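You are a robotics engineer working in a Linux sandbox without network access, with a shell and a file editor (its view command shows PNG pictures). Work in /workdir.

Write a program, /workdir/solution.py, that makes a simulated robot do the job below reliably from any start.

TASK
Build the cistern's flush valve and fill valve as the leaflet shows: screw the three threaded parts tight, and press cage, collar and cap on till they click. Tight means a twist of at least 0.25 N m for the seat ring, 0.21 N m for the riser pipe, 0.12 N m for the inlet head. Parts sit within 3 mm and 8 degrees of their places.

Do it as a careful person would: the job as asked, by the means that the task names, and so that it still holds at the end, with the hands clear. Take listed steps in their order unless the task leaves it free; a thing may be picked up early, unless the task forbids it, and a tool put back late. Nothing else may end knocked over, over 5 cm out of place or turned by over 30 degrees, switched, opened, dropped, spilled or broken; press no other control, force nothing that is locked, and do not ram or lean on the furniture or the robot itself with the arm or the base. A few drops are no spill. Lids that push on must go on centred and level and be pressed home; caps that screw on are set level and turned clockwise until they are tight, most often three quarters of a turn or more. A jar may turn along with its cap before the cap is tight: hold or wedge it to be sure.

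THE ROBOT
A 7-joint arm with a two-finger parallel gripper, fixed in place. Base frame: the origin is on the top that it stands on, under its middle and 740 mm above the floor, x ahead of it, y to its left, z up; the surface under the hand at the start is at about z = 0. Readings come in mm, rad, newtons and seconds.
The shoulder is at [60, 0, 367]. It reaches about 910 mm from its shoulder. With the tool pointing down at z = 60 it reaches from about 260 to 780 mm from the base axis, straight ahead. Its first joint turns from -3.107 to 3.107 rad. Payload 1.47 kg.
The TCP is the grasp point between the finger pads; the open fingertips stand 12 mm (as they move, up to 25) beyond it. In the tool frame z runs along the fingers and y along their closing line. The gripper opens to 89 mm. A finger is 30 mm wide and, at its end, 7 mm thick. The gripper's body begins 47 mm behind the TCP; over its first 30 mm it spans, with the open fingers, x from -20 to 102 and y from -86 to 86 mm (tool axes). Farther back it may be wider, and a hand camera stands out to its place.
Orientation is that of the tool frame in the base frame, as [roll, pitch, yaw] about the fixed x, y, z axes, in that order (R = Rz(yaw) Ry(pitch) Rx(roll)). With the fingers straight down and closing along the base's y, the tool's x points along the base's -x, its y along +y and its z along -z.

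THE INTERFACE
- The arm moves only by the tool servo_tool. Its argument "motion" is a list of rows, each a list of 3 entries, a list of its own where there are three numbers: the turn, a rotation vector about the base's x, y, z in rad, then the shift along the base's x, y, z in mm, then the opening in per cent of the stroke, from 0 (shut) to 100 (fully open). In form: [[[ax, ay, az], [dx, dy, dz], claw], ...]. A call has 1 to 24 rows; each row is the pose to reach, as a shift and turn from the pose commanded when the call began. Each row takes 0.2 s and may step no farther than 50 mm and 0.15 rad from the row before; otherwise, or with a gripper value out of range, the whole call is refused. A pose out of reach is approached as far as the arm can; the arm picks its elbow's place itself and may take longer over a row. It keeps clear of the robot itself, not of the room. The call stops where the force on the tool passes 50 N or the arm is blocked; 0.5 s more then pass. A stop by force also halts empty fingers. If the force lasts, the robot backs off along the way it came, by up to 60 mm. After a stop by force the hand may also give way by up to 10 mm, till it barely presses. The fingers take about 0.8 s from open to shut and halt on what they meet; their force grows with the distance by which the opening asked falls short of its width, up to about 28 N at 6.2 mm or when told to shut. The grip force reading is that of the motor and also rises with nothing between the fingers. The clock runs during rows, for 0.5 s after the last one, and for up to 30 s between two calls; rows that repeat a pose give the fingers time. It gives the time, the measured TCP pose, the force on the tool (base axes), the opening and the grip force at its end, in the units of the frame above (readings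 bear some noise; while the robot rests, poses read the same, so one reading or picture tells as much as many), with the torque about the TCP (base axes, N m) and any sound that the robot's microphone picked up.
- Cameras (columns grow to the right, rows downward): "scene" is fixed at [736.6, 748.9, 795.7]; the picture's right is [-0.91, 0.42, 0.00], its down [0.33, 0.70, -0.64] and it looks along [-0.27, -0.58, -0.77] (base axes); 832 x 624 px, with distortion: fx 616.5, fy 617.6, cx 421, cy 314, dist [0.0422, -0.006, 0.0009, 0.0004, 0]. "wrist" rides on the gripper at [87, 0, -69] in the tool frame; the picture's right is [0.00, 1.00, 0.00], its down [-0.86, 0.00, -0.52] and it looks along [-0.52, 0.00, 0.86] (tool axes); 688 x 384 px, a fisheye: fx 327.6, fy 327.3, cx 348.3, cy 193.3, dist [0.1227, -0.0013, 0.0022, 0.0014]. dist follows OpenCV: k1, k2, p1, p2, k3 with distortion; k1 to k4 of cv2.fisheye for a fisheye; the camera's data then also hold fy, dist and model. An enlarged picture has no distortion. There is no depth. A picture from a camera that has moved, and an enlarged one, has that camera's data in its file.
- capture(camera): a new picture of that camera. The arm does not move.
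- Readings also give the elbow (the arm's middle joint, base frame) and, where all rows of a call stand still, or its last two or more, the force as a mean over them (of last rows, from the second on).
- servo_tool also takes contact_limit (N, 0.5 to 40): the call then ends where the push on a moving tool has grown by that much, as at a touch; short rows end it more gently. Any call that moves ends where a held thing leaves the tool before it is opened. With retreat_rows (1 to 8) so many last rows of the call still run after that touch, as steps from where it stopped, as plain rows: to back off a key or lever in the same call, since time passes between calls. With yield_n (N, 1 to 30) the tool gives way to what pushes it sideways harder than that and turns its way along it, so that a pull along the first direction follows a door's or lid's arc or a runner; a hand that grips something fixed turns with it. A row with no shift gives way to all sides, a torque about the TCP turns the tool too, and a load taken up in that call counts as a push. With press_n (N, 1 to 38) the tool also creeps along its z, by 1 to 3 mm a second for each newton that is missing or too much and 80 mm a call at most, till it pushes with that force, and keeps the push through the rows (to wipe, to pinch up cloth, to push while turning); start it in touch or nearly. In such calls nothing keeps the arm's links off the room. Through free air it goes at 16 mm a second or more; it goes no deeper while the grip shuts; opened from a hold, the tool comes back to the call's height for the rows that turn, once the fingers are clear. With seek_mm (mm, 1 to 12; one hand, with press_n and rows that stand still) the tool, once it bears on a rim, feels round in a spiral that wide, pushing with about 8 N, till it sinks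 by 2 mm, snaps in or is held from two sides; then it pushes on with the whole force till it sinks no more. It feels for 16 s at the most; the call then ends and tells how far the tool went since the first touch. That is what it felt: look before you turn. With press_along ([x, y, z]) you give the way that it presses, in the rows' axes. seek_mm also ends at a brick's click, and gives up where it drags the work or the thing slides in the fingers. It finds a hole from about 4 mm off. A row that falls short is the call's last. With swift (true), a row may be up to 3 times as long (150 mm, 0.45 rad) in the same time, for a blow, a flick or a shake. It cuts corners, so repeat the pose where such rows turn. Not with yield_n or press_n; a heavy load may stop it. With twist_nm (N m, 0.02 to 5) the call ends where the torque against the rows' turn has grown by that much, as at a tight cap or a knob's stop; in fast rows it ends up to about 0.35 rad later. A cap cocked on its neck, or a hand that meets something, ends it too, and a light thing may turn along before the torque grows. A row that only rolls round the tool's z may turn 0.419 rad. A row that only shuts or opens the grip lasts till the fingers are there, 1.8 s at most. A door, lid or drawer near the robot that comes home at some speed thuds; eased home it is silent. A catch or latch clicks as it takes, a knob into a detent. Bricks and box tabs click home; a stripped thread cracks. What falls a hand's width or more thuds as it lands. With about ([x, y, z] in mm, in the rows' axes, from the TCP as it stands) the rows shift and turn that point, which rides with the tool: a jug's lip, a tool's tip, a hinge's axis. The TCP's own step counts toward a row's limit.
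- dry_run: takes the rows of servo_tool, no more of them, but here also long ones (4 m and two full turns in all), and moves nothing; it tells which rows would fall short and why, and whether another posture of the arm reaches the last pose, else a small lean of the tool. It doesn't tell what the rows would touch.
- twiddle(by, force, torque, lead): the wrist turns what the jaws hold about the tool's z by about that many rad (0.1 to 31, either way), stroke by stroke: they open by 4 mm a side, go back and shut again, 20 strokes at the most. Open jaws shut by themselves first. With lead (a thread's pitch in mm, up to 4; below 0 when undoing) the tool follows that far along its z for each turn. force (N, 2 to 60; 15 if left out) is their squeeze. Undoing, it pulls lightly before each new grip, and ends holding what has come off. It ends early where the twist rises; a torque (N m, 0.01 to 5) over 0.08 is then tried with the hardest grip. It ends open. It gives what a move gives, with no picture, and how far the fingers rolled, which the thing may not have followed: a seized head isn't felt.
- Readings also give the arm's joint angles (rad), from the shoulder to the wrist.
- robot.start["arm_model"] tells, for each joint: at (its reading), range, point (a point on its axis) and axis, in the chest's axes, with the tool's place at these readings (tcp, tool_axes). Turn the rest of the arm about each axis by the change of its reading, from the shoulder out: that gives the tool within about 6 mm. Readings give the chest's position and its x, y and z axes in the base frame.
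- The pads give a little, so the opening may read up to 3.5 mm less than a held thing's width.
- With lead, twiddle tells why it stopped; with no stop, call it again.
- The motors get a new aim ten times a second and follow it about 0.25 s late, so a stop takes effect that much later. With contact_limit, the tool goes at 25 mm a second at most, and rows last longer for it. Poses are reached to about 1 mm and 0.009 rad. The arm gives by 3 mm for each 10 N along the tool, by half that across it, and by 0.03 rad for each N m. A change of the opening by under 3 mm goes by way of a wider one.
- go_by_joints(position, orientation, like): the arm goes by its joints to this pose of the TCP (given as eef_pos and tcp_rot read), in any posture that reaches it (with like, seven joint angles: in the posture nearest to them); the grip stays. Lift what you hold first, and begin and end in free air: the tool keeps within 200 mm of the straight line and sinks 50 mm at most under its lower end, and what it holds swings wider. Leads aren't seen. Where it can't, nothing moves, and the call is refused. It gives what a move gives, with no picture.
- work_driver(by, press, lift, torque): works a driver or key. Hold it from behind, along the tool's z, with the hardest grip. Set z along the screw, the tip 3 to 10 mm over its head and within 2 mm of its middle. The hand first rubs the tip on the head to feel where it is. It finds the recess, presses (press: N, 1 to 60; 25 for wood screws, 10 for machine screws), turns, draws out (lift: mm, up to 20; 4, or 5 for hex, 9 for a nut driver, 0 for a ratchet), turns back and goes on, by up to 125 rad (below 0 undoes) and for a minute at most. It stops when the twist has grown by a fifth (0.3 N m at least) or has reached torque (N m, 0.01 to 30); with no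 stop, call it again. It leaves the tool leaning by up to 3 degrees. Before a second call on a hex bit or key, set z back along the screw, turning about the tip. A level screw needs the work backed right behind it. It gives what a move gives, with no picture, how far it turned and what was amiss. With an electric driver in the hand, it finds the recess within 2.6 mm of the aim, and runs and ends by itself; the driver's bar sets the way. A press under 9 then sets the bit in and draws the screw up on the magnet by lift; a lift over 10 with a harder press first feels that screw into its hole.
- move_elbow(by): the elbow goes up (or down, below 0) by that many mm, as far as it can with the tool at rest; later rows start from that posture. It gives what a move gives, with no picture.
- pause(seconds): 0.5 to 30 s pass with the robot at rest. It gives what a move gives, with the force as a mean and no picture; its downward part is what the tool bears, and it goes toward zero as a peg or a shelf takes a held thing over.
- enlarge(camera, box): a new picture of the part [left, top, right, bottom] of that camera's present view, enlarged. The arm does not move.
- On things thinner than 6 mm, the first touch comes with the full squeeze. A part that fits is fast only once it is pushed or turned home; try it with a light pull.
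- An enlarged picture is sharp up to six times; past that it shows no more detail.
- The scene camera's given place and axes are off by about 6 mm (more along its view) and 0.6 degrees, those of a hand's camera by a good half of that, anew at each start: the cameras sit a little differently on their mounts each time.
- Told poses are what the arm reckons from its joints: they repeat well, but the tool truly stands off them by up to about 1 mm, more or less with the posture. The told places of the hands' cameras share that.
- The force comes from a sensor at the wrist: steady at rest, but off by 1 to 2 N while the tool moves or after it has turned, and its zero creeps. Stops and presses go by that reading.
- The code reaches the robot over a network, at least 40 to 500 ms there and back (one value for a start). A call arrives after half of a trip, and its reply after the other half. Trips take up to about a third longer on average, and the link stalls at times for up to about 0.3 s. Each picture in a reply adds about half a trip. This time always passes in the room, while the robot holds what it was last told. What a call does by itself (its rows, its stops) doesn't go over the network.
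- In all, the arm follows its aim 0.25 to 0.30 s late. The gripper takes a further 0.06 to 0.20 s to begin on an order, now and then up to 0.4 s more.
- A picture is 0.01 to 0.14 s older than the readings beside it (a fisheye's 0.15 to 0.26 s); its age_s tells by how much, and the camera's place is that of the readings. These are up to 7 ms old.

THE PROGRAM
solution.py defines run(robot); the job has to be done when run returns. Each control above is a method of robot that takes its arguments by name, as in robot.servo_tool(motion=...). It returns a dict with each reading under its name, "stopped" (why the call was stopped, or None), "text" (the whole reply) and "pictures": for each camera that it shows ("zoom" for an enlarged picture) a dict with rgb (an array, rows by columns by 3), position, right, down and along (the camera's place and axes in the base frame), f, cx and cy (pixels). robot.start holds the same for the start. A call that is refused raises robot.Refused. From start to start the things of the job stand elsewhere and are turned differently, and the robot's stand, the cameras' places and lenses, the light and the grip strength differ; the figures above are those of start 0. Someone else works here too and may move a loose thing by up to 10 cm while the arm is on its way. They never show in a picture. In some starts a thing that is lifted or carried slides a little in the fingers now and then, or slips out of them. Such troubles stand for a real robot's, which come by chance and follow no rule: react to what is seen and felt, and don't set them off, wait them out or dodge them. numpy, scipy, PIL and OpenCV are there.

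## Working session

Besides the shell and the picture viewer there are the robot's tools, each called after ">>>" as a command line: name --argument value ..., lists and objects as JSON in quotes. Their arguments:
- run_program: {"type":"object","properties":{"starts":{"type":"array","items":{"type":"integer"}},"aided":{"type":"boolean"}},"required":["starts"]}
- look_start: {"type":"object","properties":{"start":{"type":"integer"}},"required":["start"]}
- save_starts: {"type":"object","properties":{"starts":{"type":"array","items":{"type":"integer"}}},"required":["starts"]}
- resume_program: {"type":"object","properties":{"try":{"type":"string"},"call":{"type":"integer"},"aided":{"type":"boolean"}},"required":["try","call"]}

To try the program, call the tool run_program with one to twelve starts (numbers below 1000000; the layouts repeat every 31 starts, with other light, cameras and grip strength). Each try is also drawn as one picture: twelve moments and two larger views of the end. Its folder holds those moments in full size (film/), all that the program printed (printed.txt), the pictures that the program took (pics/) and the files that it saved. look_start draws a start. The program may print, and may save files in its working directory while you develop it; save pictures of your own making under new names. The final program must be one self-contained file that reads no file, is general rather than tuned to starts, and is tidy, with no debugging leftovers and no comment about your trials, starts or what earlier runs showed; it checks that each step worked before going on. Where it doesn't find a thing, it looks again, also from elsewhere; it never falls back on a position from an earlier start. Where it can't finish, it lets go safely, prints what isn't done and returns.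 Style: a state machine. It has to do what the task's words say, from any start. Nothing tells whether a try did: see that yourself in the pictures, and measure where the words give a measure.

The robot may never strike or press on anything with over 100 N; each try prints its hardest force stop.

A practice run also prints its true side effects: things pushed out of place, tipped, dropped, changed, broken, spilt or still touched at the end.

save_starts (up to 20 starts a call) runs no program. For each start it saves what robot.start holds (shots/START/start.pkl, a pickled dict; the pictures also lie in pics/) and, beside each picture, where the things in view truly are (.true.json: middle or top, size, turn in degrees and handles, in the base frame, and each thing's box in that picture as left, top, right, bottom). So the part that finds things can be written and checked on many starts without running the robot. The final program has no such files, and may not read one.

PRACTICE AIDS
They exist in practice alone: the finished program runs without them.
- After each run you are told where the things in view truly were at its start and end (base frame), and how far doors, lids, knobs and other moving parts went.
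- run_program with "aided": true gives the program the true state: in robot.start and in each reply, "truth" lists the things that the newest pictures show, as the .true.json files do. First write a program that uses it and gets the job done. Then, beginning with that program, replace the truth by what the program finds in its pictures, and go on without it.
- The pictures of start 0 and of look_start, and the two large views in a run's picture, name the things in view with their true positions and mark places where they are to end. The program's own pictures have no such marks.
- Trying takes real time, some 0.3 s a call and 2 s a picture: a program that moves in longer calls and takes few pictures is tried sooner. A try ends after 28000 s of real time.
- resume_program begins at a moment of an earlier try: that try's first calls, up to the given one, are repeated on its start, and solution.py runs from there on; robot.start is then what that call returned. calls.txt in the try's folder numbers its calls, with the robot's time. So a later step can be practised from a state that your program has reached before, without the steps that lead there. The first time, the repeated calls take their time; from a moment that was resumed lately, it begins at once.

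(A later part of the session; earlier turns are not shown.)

```bash
cd /workdir; ls; wc -l src/*.py; cat src/00_head.py src/10_parts.py src/30_arm.py
```

```text
build.sh
dev
pics
runs
shots
solution.py
src
start0
v
    64 src/00_head.py
   202 src/10_parts.py
   269 src/20_vision.py
    26 src/25_panels.py
   234 src/30_arm.py
    92 src/40_room.py
    65 src/50_eyes.py
    41 src/60_steps.py
   171 src/65_grips.py
   115 src/70_bench.py
   316 src/75_lookout.py
   511 src/80_job.py
  2106 total
"""Builds a cistern's flush valve and fill valve in the order of the leaflet.

Every part is a solid of revolution. It is found by its colour and its rims, measured again in the
fingers, set on its valve by touch, and looked at once more in its place. Units: mm, rad, N, N m.
"""
from collections import Counter
from dataclasses import dataclass, replace
from enum import Enum, auto
from functools import cache, cached_property, partial
from itertools import product

import cv2
import numpy as np
from scipy.optimize import least_squares
from scipy.spatial.transform import Rotation

UP = np.array([0.0, 0.0, 1.0])
UPRIGHT = 0.15


def unit(v):
    return v / np.maximum(np.linalg.norm(v, axis=-1, keepdims=True), 1e-12)


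def turn(vector):
    return Rotation.from_rotvec(vector).as_matrix()


def turn_between(a, b):
    """The shortest turn that takes direction a to direction b."""
    normal = np.cross(a, b)
    return turn(unit(normal) * np.arctan2(np.linalg.norm(normal), a @ b))


def angle_between(a, b):
    return float(np.arctan2(np.linalg.norm(np.cross(a, b)), a @ b))


def heading(angle):
    return np.array([np.cos(angle), np.sin(angle), 0.0])


def bearing(v):
    return float(np.arctan2(v[1], v[0]))


def wrap(angle):
    return (angle + np.pi) % (2 * np.pi) - np.pi


def level_distance(a, b):
    return float(np.hypot(a[0] - b[0], a[1] - b[1]))


def at_height(point, z):
    return np.array([point[0], point[1], z], float)


def frame_about(axis):
    """Three axes as columns, the last of them the given one."""
    first = unit(np.cross(UP if abs(axis[2]) < 0.7 else [0.0, 1.0, 0.0], axis))
    return np.column_stack([first, np.cross(axis, first), axis])


# ---------------------------------------------------------------------------------------- shapes

class Shape:
    """A solid of revolution, given by the corners (radius, height) of its section."""

    def __init__(self, name, colour, section, reversible=False):
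        self.name, self.colour, self.reversible = name, colour, reversible
        self.section = np.array(section, float)
        self.radius, self.height = self.section.max(0)
        self.size = float(np.hypot(2 * self.radius, self.height))
        corners = np.where(self.section == 0, [-1, 0], self.section) * 10 + [0, 5]
        cells = np.zeros((int(self.height * 10) + 12, int(self.radius * 10) + 12), np.uint8)
        cv2.fillPoly(cells, [corners.round().astype(np.int32)], 1)
        self.cells = cv2.erode(cells, np.ones((5, 5), np.uint8)).astype(bool)

    def sides(self):
        return zip(self.section, np.roll(self.section, -1, 0))

    def holds(self, points):
        """Which points, in the shape's own axes, lie inside its material."""
        row = np.clip(points[..., 2] * 10 + 5.5, 0, self.cells.shape[0] - 1)
        column = np.minimum(np.hypot(points[..., 0], points[..., 1]) * 10 + 0.5, self.cells.shape[1] - 1)
        return self.cells[row.astype(int), column.astype(int)]

    @cached_property
    def safe_lean(self):
        """From this lean the shape surely tips back onto its foot."""
        rows, columns = np.nonzero(self.cells)
        foot_radius = self.section[self.section[:, 1] == 0, 0].max()
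        return max(np.arctan2(foot_radius, np.average(rows - 5, weights=columns) / 10) - 0.35, 0.0)

    def depth_below_middle(self, axis):
        radii, heights = self.section.T
        return float((radii * np.hypot(axis[0], axis[1]) + (self.height / 2 - heights) * axis[2]).max())

    def lying_slopes(self):
        """How steeply the axis rises when the shape lies on one of the long sides of its hull."""
        hull = cv2.convexHull(self.section.astype(np.float32))[:, 0].astype(float)
        steps = np.roll(hull, -1, 0) - hull
        return [np.arctan2(dr, dz) for dr, dz in steps if dz > 0.3 * self.height]


@dataclass(eq=False)
class Thing:
    """A shape at a place: its middle, and the direction from its foot to its top."""
    shape: Shape
    middle: np.ndarray
    axis: np.ndarray
    quality: float = 0.0

    @staticmethod
    def standing(shape, point, foot_z=0.0):
        return Thing(shape, at_height(point, foot_z + shape.height / 2), UP)

    def point(self, height):
        return self.middle + self.axis * (height - self.shape.height / 2)

    @property
    def foot(self):
        return self.point(0.0)

    @property
    def top(self):
        return self.point(self.shape.height)

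    @property
    def lowest(self):
        return self.middle[2] - self.shape.depth_below_middle(self.axis)

    @property
    def highest(self):
        return self.middle[2] + self.shape.depth_below_middle(-self.axis)

    @property
    def lean(self):
        return angle_between(self.axis, UP)

    def settled(self):
        """The thing after it has been let go on the table."""
        if self.lean < self.shape.safe_lean + UPRIGHT:
            return Thing.standing(self.shape, self.foot)
        slope = min(self.shape.lying_slopes(), key=lambda angle: abs(np.sin(angle) - self.axis[2]))
        axis = np.cos(slope) * heading(bearing(self.axis)) + np.sin(slope) * UP
        return Thing(self.shape, at_height(self.middle, self.shape.depth_below_middle(axis)), axis)

    def moved(self, shift, rotation=np.eye(3)):
        return Thing(self.shape, rotation @ self.middle + shift, rotation @ self.axis, self.quality)

    def pivoted(self, rotation, pivot):
        return self.moved(pivot - rotation @ pivot, rotation)

    def revolve(self, radii, heights, angles):
        local = np.stack(np.broadcast_arrays(radii * np.cos(angles), radii * np.sin(angles), heights), -1)
        return local.reshape(-1, 3) @ frame_about(self.axis).T + self.foot

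    def hides(self, points, eye):
        frame = frame_about(self.axis)
        start, way = (points - self.foot) @ frame, unit(eye - points) @ frame
        skip = np.maximum(((self.middle - points) @ frame * way).sum(1) - self.shape.size / 2, 0.0)
        steps = skip[:, None] + np.arange(0.4, self.shape.size, max(0.6, self.shape.size / 120))
        return self.shape.holds(start[:, None] + way[:, None] * steps[..., None]).any(1)

    def edges(self, eye, spacing):
        """Points and tangents of the rims and flanks that can be seen from the eye."""
        local = (eye - self.foot) @ frame_about(self.axis)
        away = np.hypot(local[0], local[1])
        points, tangents = [], []
        for (r, z), (next_r, next_z) in self.shape.sides():
            if r == 0:
                continue
            rim = self.revolve(r, z, np.linspace(0, 2 * np.pi, int(2 * np.pi * r / spacing) + 4, False))
            points.append(rim)
            tangents.append(np.cross(self.axis, rim - self.foot) / r)
            if next_r == r and next_z - z > 2.5 and away > r:
                grazing = bearing(local) + np.array([[-1], [1]]) * np.arccos(r / away)
                flank = self.revolve(r, np.arange(z + 0.5, next_z, 0.7 * spacing), grazing)
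                points.append(flank)
                tangents.append(np.tile(self.axis, (len(flank), 1)))
        points, tangents = np.concatenate(points), np.concatenate(tangents)
        seen = ~self.hides(points, eye)
        return points[seen], tangents[seen]

    def distance(self, points):
        """From points to the outside of the thing, its bore counted as filled."""
        along = (points - self.foot) @ self.axis
        across = np.sqrt(np.maximum(((points - self.foot) ** 2).sum(-1) - along ** 2, 0.0))
        nearest = np.inf
        for (r, z), (next_r, next_z) in self.shape.sides():
            if next_z - z > 2.5:
                low = 0.0 if z < 2.5 else z
                high = self.shape.height if next_z > self.shape.height - 2.5 else next_z
                gaps = np.stack([across - max(r, next_r), np.maximum(low - along, along - high)], -1)
                nearest = np.minimum(nearest, signed_length(gaps))
        return nearest


@dataclass(eq=False)
class Block:
    """A box: its middle, its axes as columns and half of its size."""
    middle: np.ndarray
    axes: np.ndarray
    half: tuple

    @property
    def highest(self):
        return self.middle[2] + np.abs(self.axes[2]) @ self.half

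    def distance(self, points):
        return signed_length(np.abs((points - self.middle) @ self.axes) - self.half)

    def hides(self, points, eye):
        start, way = (points - self.middle) @ self.axes, (eye - points) @ self.axes + 1e-9
        one, other = (-np.array(self.half) - start) / way, (self.half - start) / way
        enter, leave = np.minimum(one, other).max(1), np.maximum(one, other).min(1)
        return (enter < leave) & (leave > 0) & (enter < 1)


def signed_length(gaps):
    return np.linalg.norm(np.maximum(gaps, 0.0), axis=-1) + np.minimum(gaps.max(-1), 0.0)


GASKET = Shape("outlet gasket", "black", [
    (22.5, 0), (28.5, 0), (28.5, 8), (22.5, 8), (21.5, 7), (21.5, 1)], reversible=True)
WASHER = Shape("inlet washer", "black", [
    (9.5, 0), (14.9, 0), (14.9, 8), (9.5, 8), (8.5, 7), (8.5, 1)], reversible=True)
SEAT = Shape("seat ring", "grey", [
    (22.4, 0), (27.8, 0), (27.8, 18), (24.4, 18), (24.4, 27.2), (23.6, 28), (22.4, 28), (21.4, 27),
    (21.4, 18), (13.4, 18), (13.4, 15), (21.4, 15), (21.4, 1)])
RISER = Shape("riser pipe", "grey", [
    (9.3, 0), (15.2, 0), (15.2, 20.5), (10, 20.5), (10, 55), (15, 55), (15, 58), (10, 58), (10, 133),
    (9, 134), (7.2, 134), (6.2, 133), (6.2, 19), (8.3, 19), (8.3, 1)])
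SEAL = Shape("flush seal", "red", [
    (13.5, 0), (20.5, 0), (20.5, 7), (13.5, 7), (12.5, 6), (12.5, 1)], reversible=True)
FILL_FLOAT = Shape("fill float", "blue", [
    (12.2, 0), (24, 0), (26, 2), (26, 42), (24, 44), (12.2, 44), (10.7, 42.5), (10.7, 1.5)], reversible=True)
TUBE = Shape("overflow tube", "white", [
    (9, 0), (10.8, 0), (12, 1.2), (12, 10), (19, 10), (19, 14), (12.5, 14), (12.5, 46), (16, 46),
    (16, 49), (12.5, 49), (12.5, 149), (11.5, 150), (9, 150)])
FILTER = Shape("inlet filter", "yellow", [
    (0, 0), (4.4, 0), (5.65, 1.25), (5.65, 20), (8.5, 20), (8.5, 28), (7.5, 29), (0, 29)])
FLUSH_FLOAT = Shape("flush float", "green", [
    (14.3, 0), (19.5, 0), (20.5, 1), (20.5, 25), (19.5, 26), (14.3, 26), (13.1, 24.8), (13.1, 1.2)],
    reversible=True)
HEAD = Shape("inlet head", "white", [
    (11.7, 0), (19, 0), (19, 28), (17, 28), (17, 36.2), (16.2, 37), (15.1, 37), (14.3, 36.2), (14.3, 28),
    (3.9, 28), (3.9, 25.5), (10.5, 25.5), (10.5, 1.2)])
CAGE = Shape("guide cage", "teal", [
    (25.8, 0), (28, 0), (28, 91.5), (26.5, 93), (13.4, 93), (13.4, 90), (24.8, 88), (24.8, 1)])
DIAPHRAGM = Shape("diaphragm", "orange", [
    (0, 0), (12.9, 0), (13.7, 0.8), (13.7, 4.5), (6, 4.5), (6, 15), (5, 16), (0, 16)])
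COLLAR = Shape("overflow collar", "blue", [
    (13.9, 0), (15.9, 0), (15.9, 15.8), (20, 15.8), (20, 28), (17, 28), (17, 16), (9.5, 16), (9.5, 10.5),
    (12.9, 10.5), (12.9, 1)])
CAP = Shape("head cap", "green", [
    (18.4, 0), (20.5, 0), (20.5, 19), (18.5, 21), (0, 21), (0, 17), (17.4, 17), (17.4, 1)])
OUTLET = Shape("outlet", "white", [(16.95, 0.7), (20.7, 0.7), (20.7, 20.6), (19.7, 21.5), (16.95, 21.5)])
INLET = Shape("inlet", "yellow", [(4.2, 0.7), (7.9, 0.7), (7.9, 22), (6.75, 23.4), (4.2, 23.4)])
PARTS = [GASKET, WASHER, SEAT, RISER, SEAL, FILL_FLOAT, TUBE, FILTER, FLUSH_FLOAT, HEAD, CAGE, DIAPHRAGM, COLLAR, CAP]
FLOOR_Z = 30.0
PEG_BLOCK_Z = 14.0


# ---------------------------------------------------------------------------------------- moving

SHOULDER = np.array([60.0, 0.0, 367.0])
STROKE = 88.8
PALM_DEPTH = 47.0


class Setback(Exception):
    """An action did not work out; the job goes on after a fresh look."""


@dataclass(eq=False)
class Pose:
    position: np.ndarray
    rotation: np.ndarray

    def shifted(self, shift):
        return Pose(self.position + shift, self.rotation)

    def turned(self, rotation, pivot):
        return Pose(pivot + rotation @ (self.position - pivot), rotation @ self.rotation)

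    def towards(self, other, share):
        return Pose(self.position + share * (other.position - self.position),
                    turn(share * self.turn_to(other)) @ self.rotation)

    def turn_to(self, other):
        return Rotation.from_matrix(other.rotation @ self.rotation.T).as_rotvec()

    def to_world(self, thing):
        return thing.moved(self.position, self.rotation)

    def to_tool(self, thing):
        return thing.moved(-self.position @ self.rotation, self.rotation.T)

    @cached_property
    def wrist(self):
        """About where the forearm ends."""
        along = self.rotation[:, 2]
        above = self.position - 247 * along
        return above + 76 * unit(np.cross(np.cross(UP, above - SHOULDER), along))

    @property
    def in_reach(self):
        return level_distance(self.wrist, SHOULDER) > 120 and np.linalg.norm(self.wrist - SHOULDER) < 638

    def polar(self):
        """Distance and bearing from the shoulder, height, roll from that bearing, and two leans."""
        swing = Rotation.from_matrix(turn_between(-UP, self.rotation[:, 2]))
        azimuth = bearing(self.position - SHOULDER)
        roll = wrap(bearing(swing.inv().apply(self.rotation[:, 0])) - azimuth)
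        leans = (turn(-azimuth * UP) @ swing.as_rotvec())[:2]
        return np.array([level_distance(self.position, SHOULDER), azimuth, self.position[2], roll, *leans])

    @staticmethod
    def from_polar(values):
        distance, azimuth, z, roll, *leans = values
        return Pose(at_height(SHOULDER + distance * heading(azimuth), z),
                    turn(azimuth * UP) @ turn([*leans, 0.0]) @ facing(roll))


def facing(yaw, pitch=0.0):
    """Fingers down with the camera on the side of yaw, then pitched about their closing line."""
    return np.column_stack([heading(yaw), heading(yaw - np.pi / 2), -UP]) @ turn([0.0, pitch, 0.0])


def tip_depth(width):
    """How far the fingertips stand beyond the TCP; they swing on links 55 mm long."""
    return np.sqrt(55.0 ** 2 - (width / 2 - 9.0) ** 2) - 30.0


def straight(start, goal, step=40.0, turn_step=0.13):
    count = max(np.linalg.norm(goal.position - start.position) / step,
                np.linalg.norm(start.turn_to(goal)) / turn_step)
    return [start.towards(goal, share) for share in np.linspace(0, 1, int(count) + 2)[1:]]


class Arm:
    """Moves the tool, and keeps track of the commanded pose, from which all rows are counted."""

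    def __init__(self, robot):
        self.robot, self.reply = robot, robot.start
        self.aim, self.aim_readings = self.pose, 1
        self.claw = min(100.0, 100 * self.opening / STROKE)
        self.held = self.lost = None
        self.held_width = 0.0
        self.heard = Counter()
        self.at_rest = True

    @property
    def pose(self):
        return Pose(np.array(self.reply["eef_pos"], float),
                    Rotation.from_euler("xyz", self.reply["tcp_rot"]).as_matrix())

    @property
    def opening(self):
        return float(self.reply["opening"])

    @property
    def held_foot(self):
        return self.pose.to_world(self.held).foot

    @property
    def roll(self):
        return self.aim.polar()[3]

    @property
    def forearm_twist(self):
        return abs(self.reply["joint angles"][4])

    @property
    def twisted(self):
        """Whether the wrist has flipped, or the shoulder has; the latter can wait till the hand is empty."""
        shoulder_twist = abs(self.reply["joint angles"][0] - self.aim.polar()[1])
        return self.forearm_twist > 1.9 or shoulder_twist > 1.9 and not self.held

    @property
    def twist(self):
        """The torque against a clockwise turn."""
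        return self.reply["wrist_torque"][2]

    def ask(self, control, **arguments):
        """Calls the robot, and counts the parts that are heard to snap home or to pop off again."""
        reply = getattr(self.robot, control)(**arguments)
        self.heard.update({sound: str(reply.get("heard")).count(sound) for sound in ("snap", "pop")})
        return reply

    def act(self, control, **arguments):
        """Calls a control that gives readings; returns why it ended early, or an empty text."""
        self.reply = self.ask(control, **arguments)
        self.at_rest = control == "pause"
        return self.reply["stopped"] or ("the arm fell short" if "out of reach" in self.reply["text"] else "")

    def rest(self):
        if not self.at_rest:
            self.act("pause", seconds=0.5)
            self.check_hold()

    def check_hold(self):
        left = "left the tool" in str(self.reply["stopped"])
        if self.held and left:
            self.act("pause", seconds=1.0)
        if self.held and self.opening < max(self.held_width - 20, 4):
            self.lost, self.held = self.pose.to_world(self.held), None
            raise Setback(f"the {self.lost.shape.name} slipped out of the fingers")

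    def forget_aim(self):
        self.aim, self.aim_readings = self.pose, 0

    def rows(self, poses):
        return [[self.aim.turn_to(p).tolist(), (p.position - self.aim.position).tolist(), self.claw] for p in poses]

    def can_reach(self, poses):
        some = poses[::-(len(poses) // 24 + 1)][::-1]
        return "fall short" not in self.ask("dry_run", motion=self.rows(some))["text"]

    def follow(self, poses, **options):
        """Runs through the poses; returns why it stopped early, or an empty text."""
        for first in range(0, len(poses), 24):
            batch = poses[first:first + 24]
            stopped = self.act("servo_tool", motion=self.rows(batch), **options)
            self.update_aim([self.aim] + batch, stopped)
            self.check_hold()
            if stopped:
                return stopped
        return ""

    def update_aim(self, path, stopped):
        now = self.pose
        if "on the row's line" in stopped:
            line = path[:1] + [pose for a, b in zip(path, path[1:]) for pose in straight(a, b, 0.25)]
            self.aim = min(line, key=lambda pose: np.linalg.norm(pose.position - now.position))
        elif stopped or np.linalg.norm(now.position - path[-1].position) > 16:
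            self.forget_aim()
        elif np.linalg.norm(self.reply["ft_force"]) < 1.5 and np.linalg.norm(now.position - path[0].position) > 8:
            self.aim_readings += 1
            self.aim = path[-1].towards(now, 1 / min(self.aim_readings, 6))
        else:
            self.aim = path[-1]

    def glide(self, poses):
        stopped = self.follow(poses)
        if stopped:
            raise Setback(f"a free move ended early ({stopped})")

    def move(self, goal, step=30.0):
        self.glide(straight(self.aim, goal, step))

    def rise(self, by, step=20.0):
        self.move(self.aim.shifted(by * UP), step)

    def feel(self, legs, limit):
        """Moves along legs (goal, length of a row) till something is touched; tells whether it was."""
        poses = [self.aim]
        for goal, step in legs:
            poses += straight(poses[-1], goal, step)
        return bool(self.follow(poses[1:], contact_limit=limit))

    def spin(self, angle, step, sink=0.0, **options):
        """Rolls clockwise round the tool's axis; tells whether the twist ended it."""
        goal = self.aim.shifted(-sink * UP)
        poses = [Pose(self.aim.towards(goal, share).position, self.aim.rotation @ turn(share * angle * UP))
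                 for share in np.linspace(0, 1, int(abs(angle) / step) + 2)[1:]]
        return "torque" in self.follow(poses, **options)

    def set_claw(self, width):
        """Sets the opening that the fingers take during the next move."""
        self.held = None
        self.claw = float(np.clip(100 * width / STROKE, 0, 100))

    def open_to(self, width):
        self.set_claw(width)
        self.follow([self.aim])

    def raise_elbow(self):
        self.act("move_elbow", by=200)
        self.forget_aim()
        self.check_hold()

    def straighten(self):
        """Changes to the posture in which the whole arm stands in one upright plane."""
        _, azimuth, _, roll, *_ = self.aim.polar().tolist()
        self.act("go_by_joints", position=self.aim.position.tolist(), like=[azimuth, -0.3, 0, 2.3, 0, 1.2, -roll],
                 orientation=Rotation.from_matrix(self.aim.rotation).as_euler("xyz").tolist())
        self.forget_aim()
        self.check_hold()

    def fingers(self):
        pose, half = self.pose, self.opening / 2
        return [Block(pose.position + pose.rotation @ [0, side * (half + y), tip_depth(self.opening) - z],
                      pose.rotation, size)
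                for side in (-1, 1) for y, z, size in ((3.5, 25, (16, 4.2, 26)), (10, 45, (16, 9, 34)))]
```

```bash
cd /workdir; cat src/40_room.py src/60_steps.py src/65_grips.py
```

```text
# ---------------------------------------------------------------------------------------- keeping clear

ROBOT_BODY = [Block(np.array([1.0, 42.0, 85.0]), np.eye(3), (138, 174, 17)),
              Block(np.array([60.0, 0.0, 220.0]), np.eye(3), (55, 55, 220)),
              Block(np.array([-103.0, 168.0, 500.0]), np.eye(3), (30, 30, 500))]
ROLLS = np.radians(np.arange(-135, 136, 15))


def roll_cost(roll):
    """Wide rolls bring the last joint near its end, and tempt the wrist to flip."""
    return 2 * np.abs(roll) + 20 * np.maximum(np.abs(roll) - 1.6, 0)


@cache
def hand_balls(width):
    """Balls (x, y, z, radius) that cover the hand, in the tool's axes."""
    half, tip = width / 2, tip_depth(width)
    balls = [(0, 0, -68, 21), (0, 0, -180, 46), (0, 0, -240, 50), (0, 0, -290, 50), (-47, 0, -102, 22),
             (-47, 0, -127, 22), (93, 0, -79, 24), (70, 0, -96, 13), (50, 0, -110, 13)]
    for side in (-1, 1):
        balls += [(x, side * (half + y), tip - 0.5, 0.5) for x in (-14.6, 14.6) for y in (0.5, 6.5)]
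        balls += [(x, side * (half + 3.5), tip - z, 3.5) for x in (-11.5, -6, 0, 6, 11.5) for z in (3.5, 10)]
        balls += [(x, side * (half + 7), tip - z, 7) for x in (-9, 0, 9) for z in (18, 28, 40)]
        balls += [(0, side * (half + y), tip - z, 13) for y, z in ((13, 44), (24, 60), (35, 76))]
        balls += [(0, side * 32, -68, 21), (0, side * 24, -95, 31), (0, side * 15, -130, 40)]
    return np.array(balls, float)


def hand_clearances(poses, width, obstacles, held=None):
    """For each pose, the least gap from hand, forearm and held part to the obstacles."""
    balls = hand_balls(width)
    if held:
        heights = np.linspace(3, held.shape.height - 3, int(held.shape.height / 15) + 2)[:, None]
        skin = held.revolve(held.shape.radius - 3, heights, np.arange(10) * np.pi / 5)
        balls = np.vstack([balls, np.column_stack([skin, np.full(len(skin), 4.0)])])
    centres = np.zeros((len(poses), len(balls) + 7, 3))
    for row, pose in zip(centres, poses):
        bend = np.sqrt(max(325 ** 2 - np.sum((pose.wrist - SHOULDER) ** 2) / 4, 0.0))
        row[:-7] = balls[:, :3] @ pose.rotation.T + pose.position
        row[-7:] = np.linspace(pose.wrist, (pose.wrist + SHOULDER) / 2 + 0.5 * bend * UP, 7)
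    gaps = np.full(len(poses), 60.0)
    for obstacle in obstacles:
        radii = np.append(balls[:, 3], np.full(7, -np.inf if obstacle in ROBOT_BODY else 52.0))
        extent = obstacle.shape.size / 2 if isinstance(obstacle, Thing) else np.linalg.norm(obstacle.half)
        which, ball = np.nonzero(np.linalg.norm(centres - obstacle.middle, axis=2) - radii - extent < gaps[:, None])
        np.minimum.at(gaps, which, obstacle.distance(centres[which, ball]) - radii[ball])
    return gaps


def lowest_of_hand(pose, width):
    balls = hand_balls(width)
    return float((balls[:, :3] @ pose.rotation[2] - balls[:, 3]).min() + pose.position[2])


def sweep(start, goal):
    """Poses from one set of polar values to another, slow at both ends and never beyond reach."""
    change = goal - start
    length = np.linalg.norm([change[0], change[1] * max(start[0], goal[0]), change[2]])
    angle = abs(change[1] + change[3]) + np.hypot(*change[4:]) + abs(change[1]) * np.abs([start[4:], goal[4:]]).max()
    count = max(length / 44, angle / 0.14)
    steps = np.array([0.5, *np.ones(int(count)), 0.5] if count > 0.5 else [1.0])
    poses = []
    for share in np.cumsum(steps) / steps.sum():
        values = start + share * change
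        while np.linalg.norm(Pose.from_polar(values).wrist - SHOULDER) > 640 and values[0] > 300:
            values[0] -= 2
        poses.append(Pose.from_polar(values))
    return poses


def route(start, goal, width, obstacles, zones, held):
    """Up, across and down again, at the least height that clears the obstacles well and passes over the zones."""
    tight = min(10.0, hand_clearances([start, goal], width, obstacles, held).min() - 2)
    first, last = start.polar(), goal.polar()
    best = (-np.inf, None)
    for farthest, height in product((np.inf, 480), np.arange(max(first[2], last[2]), max(first[2], last[2], 440) + 1, 20)):
        corners = [first, first.copy(), last.copy(), last]
        for corner in corners[1:3]:
            corner[0] = min(corner[0] + np.clip(230 - corner[0], 0, 0.4 * (height - corner[2])), farthest)
            corner[2] = height
        up, across, down = (sweep(a, b) if np.abs(a - b).max() > 1e-6 else [] for a, b in zip(corners, corners[1:]))
        poses = up + across + down or [goal]
        gaps = hand_clearances(poses, width, obstacles, held)
        spare = min(gaps.min() - tight, gaps[len(up) + 1:len(up) + len(across) - 2].min(initial=99) - 28,
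                    hand_clearances(across[1:-1], width, zones, held).min(initial=99) - 6)
        if spare > best[0] + 1 or spare >= 0:
            best = spare, poses
        if spare >= 0:
            break
    return [pose for a, b in zip([start] + best[1], best[1]) for pose in straight(a, b, 47, 0.144)]


# ---------------------------------------------------------------------------------------- the leaflet

@dataclass(frozen=True)
class Step:
    part: Shape
    stub: Shape           # the stub of the valve to which the part belongs
    guide: Shape          # the part is lined up with the top of this one,
    sink: float           # has surely gone on or in when its foot is this far below that top,
    rest: float           # and ends with its foot at this height
    grasp: float          # the fingertips go down to this height on the part,
    width: float          # where it has this diameter
    straddle: float       # the opening with which the fingertips can press on its top
    twist: float = 0.0    # for a threaded part, the twist that counts as tight,
    firm: float = 0.0     # and the twist beyond which it is not turned
    click: float = 0.0    # for a part that clicks home, about the force that it takes


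STEPS = [
    Step(GASKET, OUTLET, OUTLET, 10, 30, 1.3, 57, 45),
    Step(WASHER, INLET, INLET, 10, 30, 1.3, 30, 20),
    Step(SEAT, OUTLET, OUTLET, 5.5, 38, 3, 55.6, 38, twist=0.25, firm=0.7),
    Step(RISER, INLET, INLET, 7, 38, 98, 20, 6, twist=0.21, firm=0.5),
    Step(SEAL, OUTLET, SEAT, 1.3, 56, 2.6, 40, 8),
    Step(FILL_FLOAT, INLET, RISER, 30, 94, 18, 51, 28),
    Step(TUBE, OUTLET, SEAL, 7, 53, 114, 25, 10),
    Step(FILTER, INLET, RISER, 10, 152, 19.5, 17, 2),
    Step(FLUSH_FLOAT, OUTLET, TUBE, 30, 103, 13, 40, 29),
    Step(HEAD, INLET, RISER, 6, 158, 6, 38, 20, twist=0.12, firm=0.45),
    Step(CAGE, OUTLET, TUBE, 141, 56, 78, 56, 44, click=4),
    Step(DIAPHRAGM, INLET, HEAD, 3.5, 186, 6.5, 12, 2),
    Step(COLLAR, OUTLET, TUBE, 6, 193, 13, 40, 26, click=4),
    Step(CAP, INLET, HEAD, 5, 186, 4, 41, 14, click=18),
]
STEP_OF = {step.part: step for step in STEPS}
STUB_OFFSETS = {OUTLET: -55.0, INLET: 60.0}
THREAD_LENGTH = 6.0
THREAD_LEAD = 2.0 / (2 * np.pi)
RUNNING_TWIST = 0.13
ELBOW_ROOM = 135.0


# ---------------------------------------------------------------------------------------- taking hold

TALL = 65.0
LEAST_GAP = 2.5
PITCHES = (0, 0.2, -0.2, 0.35, -0.35, 0.5, -0.5, 0.65, -0.65, 0.8, 1.0)


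@dataclass(eq=False)
class Grip:
    """A way to take a thing: the hand's pose, the thing's width there, and the opening before."""
    thing: Thing
    pose: Pose
    width: float
    opening: float
    cost: float = 0.0
    slants_in: bool = False     # the hand comes along its fingers, and not straight down,
    run_up: float = 0.0         # and from so much higher than usual

    @property
    def hover(self):
        return self.above(max(self.thing.highest + 25, 48) + self.run_up)

    @property
    def lifted(self):
        """The riser has to go straight up, off its peg."""
        return self.pose.shifted((35 + self.run_up) * (UP if self.thing.shape is RISER else self.way_out))

    @property
    def way_out(self):
        return self.pose.rotation[:, 2] / self.pose.rotation[2, 2] if self.slants_in else UP

    def above(self, z):
        """The pose on the way in at which no part of the hand is lower than z."""
        return self.pose.shifted(max(z - lowest_of_hand(self.pose, self.opening), 0.0) * self.way_out)

    def gap(self, obstacles):
        way = [self.lifted, self.hover.shifted(50 * UP), self.hover, *straight(self.hover, self.pose, 12)]
        return hand_clearances(way, self.opening, obstacles).min()

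    def resembles(self, other):
        return self.thing.shape is other.thing.shape and np.linalg.norm(self.pose.turn_to(other.pose)) < 0.1


def between_fingers(pose, thing):
    """Where the thing is, in the tool's axes, once the fingers have shut on it."""
    held = pose.to_tool(thing)
    end = -1 if thing.shape.reversible and held.axis[2] > 0 else 1
    kept = [0, 1, 0] if abs(held.axis[1]) > 0.6 else [1, 0, 1]
    return Thing(thing.shape, held.middle * [1, 0, 1], end * unit(held.axis * kept))


def fits_fingers(held, width):
    balls = hand_balls(width)
    return (held.distance(balls[:, :3]) - balls[:, 3]).min() > -0.5


def resting_poses(held, width, fall=0.0):
    """The hand's poses, at yaw 0, in which the held part comes to stand or else to lie on the table at the origin.
    The fingers may reach so much lower than the part, and a little more if it is squat."""
    shape, upright = held.shape, np.arctan2(held.axis[0], -held.axis[2]) if abs(held.axis[1]) < 0.6 else 0.0
    standing = [[np.clip(0, upright - lean, upright + lean)] for lean in shape.safe_lean * np.array([0, 0.5, 1])]
    lying = [wrap(upright + side * (np.pi / 2 - slope)) for slope in shape.lying_slopes() for side in (-1, 1)]
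    for pitches in (*standing, lying):
        poses = []
        for pitch in pitches:
            if -0.85 < pitch < 1.15:
                pose = Pose(np.zeros(3), facing(0.0, pitch))
                thing = pose.to_world(held)
                poses.append(pose.shifted(-at_height(thing.middle, thing.lowest)))
        poses = [pose for pose in poses if lowest_of_hand(pose, width) > -fall - 7 * shape.safe_lean]
        if poses:
            return poses
    return []


def standing_grips(thing, floor, pitches=PITCHES):
    """Grips all round a part that stands; a pitched hand takes it with the lower corners of its fingers."""
    step, azimuth = STEP_OF[thing.shape], bearing(thing.middle - SHOULDER)
    for pitch, roll in product(pitches, ROLLS):
        rotation = facing(azimuth + roll, pitch)
        for x in [-np.sign(pitch) * min(8 + 8 * abs(pitch), 12)] if pitch else [0, -8, 8]:
            pose = Pose(thing.point(step.grasp) - rotation @ [x, 0, tip_depth(step.width)], rotation)
            pose = pose.shifted(max(floor + 1.2 - lowest_of_hand(pose, step.width), 0) * UP)
            cost = roll_cost(roll) + (40 + 30 * abs(pitch) + 8 * abs(roll) if pitch else 1.2 * abs(x))
            for room in (16, 9):
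                yield Grip(thing, pose, step.width, step.width + room, cost - 0.7 * room)


def fallen_holds(thing):
    """Where the fingers can shut on a fallen part, as (roll, point, width): across a flank, or end to end."""
    shape, along = thing.shape, bearing(thing.axis) - bearing(thing.middle - SHOULDER)
    rolls = ROLLS[::2] if thing.lean > np.pi - UPRIGHT else wrap(along + np.array([0, np.pi]))
    for (r, z), (next_r, next_z) in shape.sides():
        if r == next_r and next_z - z > 3.5:
            heights = np.linspace(z, next_z, 4 + int((next_z - z) / 16))[1:-1]
            yield from ((roll, thing.point(height), 2 * r) for roll, height in product(rolls, heights))
    if shape.height < TALL and abs(thing.axis[2]) < 0.7:
        yield from ((wrap(along + side * np.pi / 2), thing.middle, shape.height) for side in (-1, 1))


def fallen_grips(thing, floor):
    """Grips on a part that leans, lies or stands on its head; those that let it be stood up at once come cheaper."""
    azimuth, holds = bearing(thing.middle - SHOULDER), [hold for hold in fallen_holds(thing) if abs(hold[0]) < 2.4]
    for (roll, point, width), pitch in product(holds, (-0.65, -0.5, -0.25, 0, 0.3, 0.6, 0.8, 1.0)):
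        rotation = facing(azimuth + roll, pitch)
        for x, depth in product((-11, -6, 0, 6, 11), (4, 8, 13)):
            pose = Pose(point - rotation @ [x, 0, tip_depth(width) - depth], rotation)
            held = between_fingers(pose, thing)
            rests = lowest_of_hand(pose, width) > floor + 1.2 and fits_fingers(held, width) and resting_poses(held, width)
            if rests:
                released = rests[0].to_world(held)
                outcome = 50 + 30 * released.lean if released.settled().lean < UPRIGHT else 200
                slant = max(abs(pitch), angle_between(rests[0].rotation[:, 2], -UP))
                spare = min(lowest_of_hand(rests[0], width), 4)
                cost = outcome + roll_cost(roll) + 20 * slant + 0.6 * abs(x) - depth - 4 * spare
                yield Grip(thing, pose, width, width + 16, cost)


def is_handy(thing, obstacles):
    """Whether a part can be taken from straight above, with room to spare."""
    return thing.lean < UPRIGHT and any(grip.pose.in_reach and grip.gap(obstacles) > 7
                                        for grip in standing_grips(thing, 0.0, [0]))


def best_grip(thing, obstacles, bias=lambda grip: 0.0):
    """The easiest grip for which the hand has room, or None."""
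    floor = max(z for z in (0.0, PEG_BLOCK_Z, FLOOR_Z) if z < max(thing.lowest, 0) + 3)
    obstacles = [o for o in obstacles if o.highest > thing.lowest + 3]
    grips = [grip for grip in (standing_grips if thing.lean < UPRIGHT else fallen_grips)(thing, floor)
             if grip.pose.in_reach and grip.lifted.in_reach]
    best, least = None, np.inf
    for cost, grip in sorted(((grip.cost + bias(grip), grip) for grip in grips), key=lambda entry: entry[0]):
        if cost >= least:
            break
        if hand_clearances([grip.pose], grip.opening, obstacles)[0] < LEAST_GAP:
            continue
        strain = 0.5 * max(np.linalg.norm(grip.pose.wrist - SHOULDER) - 625, 0)
        pitch = grip.pose.rotation[2, 0]
        for slants_in, run_up in ((pitch < 0, 0), (pitch > 0, 0), (True, 50)) if pitch else ((False, 0),):
            option = replace(grip, slants_in=slants_in, run_up=run_up)
            gap = option.gap(obstacles)
            total = cost + strain + run_up / 10 + max(18 - gap, 0) + 2 * max(7 - gap, 0)
            if gap > LEAST_GAP and total < least and option.gap([thing]) > 0.5:
                best, least = replace(option, cost=total), total
    return best


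def best_resting_pose(held, width, spots, obstacles, near):
    """Where to put the held part down, so that it has room and can be taken well afterwards; or None."""
    room = np.full(len(spots), 45.0)
    for obstacle in obstacles:
        berth = 0 if max(obstacle.highest, held.shape.height) < TALL else 55
        room = np.minimum(room, obstacle.distance(spots + 8 * UP) - held.shape.radius - berth)
    costs = 0.05 * np.linalg.norm(spots - at_height(near, 0), axis=1) - 2 * room
    options = []
    for index, rest, roll in product(np.argsort(costs)[:60], resting_poses(held, width, 3.0), ROLLS[3:-3:2]):
        yaw = bearing(spots[index] - SHOULDER) + roll
        pose = rest.turned(turn(yaw * UP), np.zeros(3)).shifted(spots[index])
        if pose.in_reach and pose.shifted(100 * UP).in_reach:
            options.append((costs[index] + 8 * abs(roll) + 20 * angle_between(pose.rotation[:, 2], -UP), pose))
    gaps = hand_clearances([pose for _, pose in options], width + 16, obstacles, held)
    ranked = sorted(((cost - 2 * min(gap, 30), pose) for (cost, pose), gap in zip(options, gaps) if gap > 6),
                    key=lambda entry: entry[0])
    for _, pose in ranked[:60:4]:
        thing = pose.to_world(held).settled()
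        grip = thing.lean > UPRIGHT and best_grip(thing, obstacles)
        if is_handy(thing, obstacles) or grip and grip.cost < 165:
            return pose
    return ranked[0][1] if ranked else None
```

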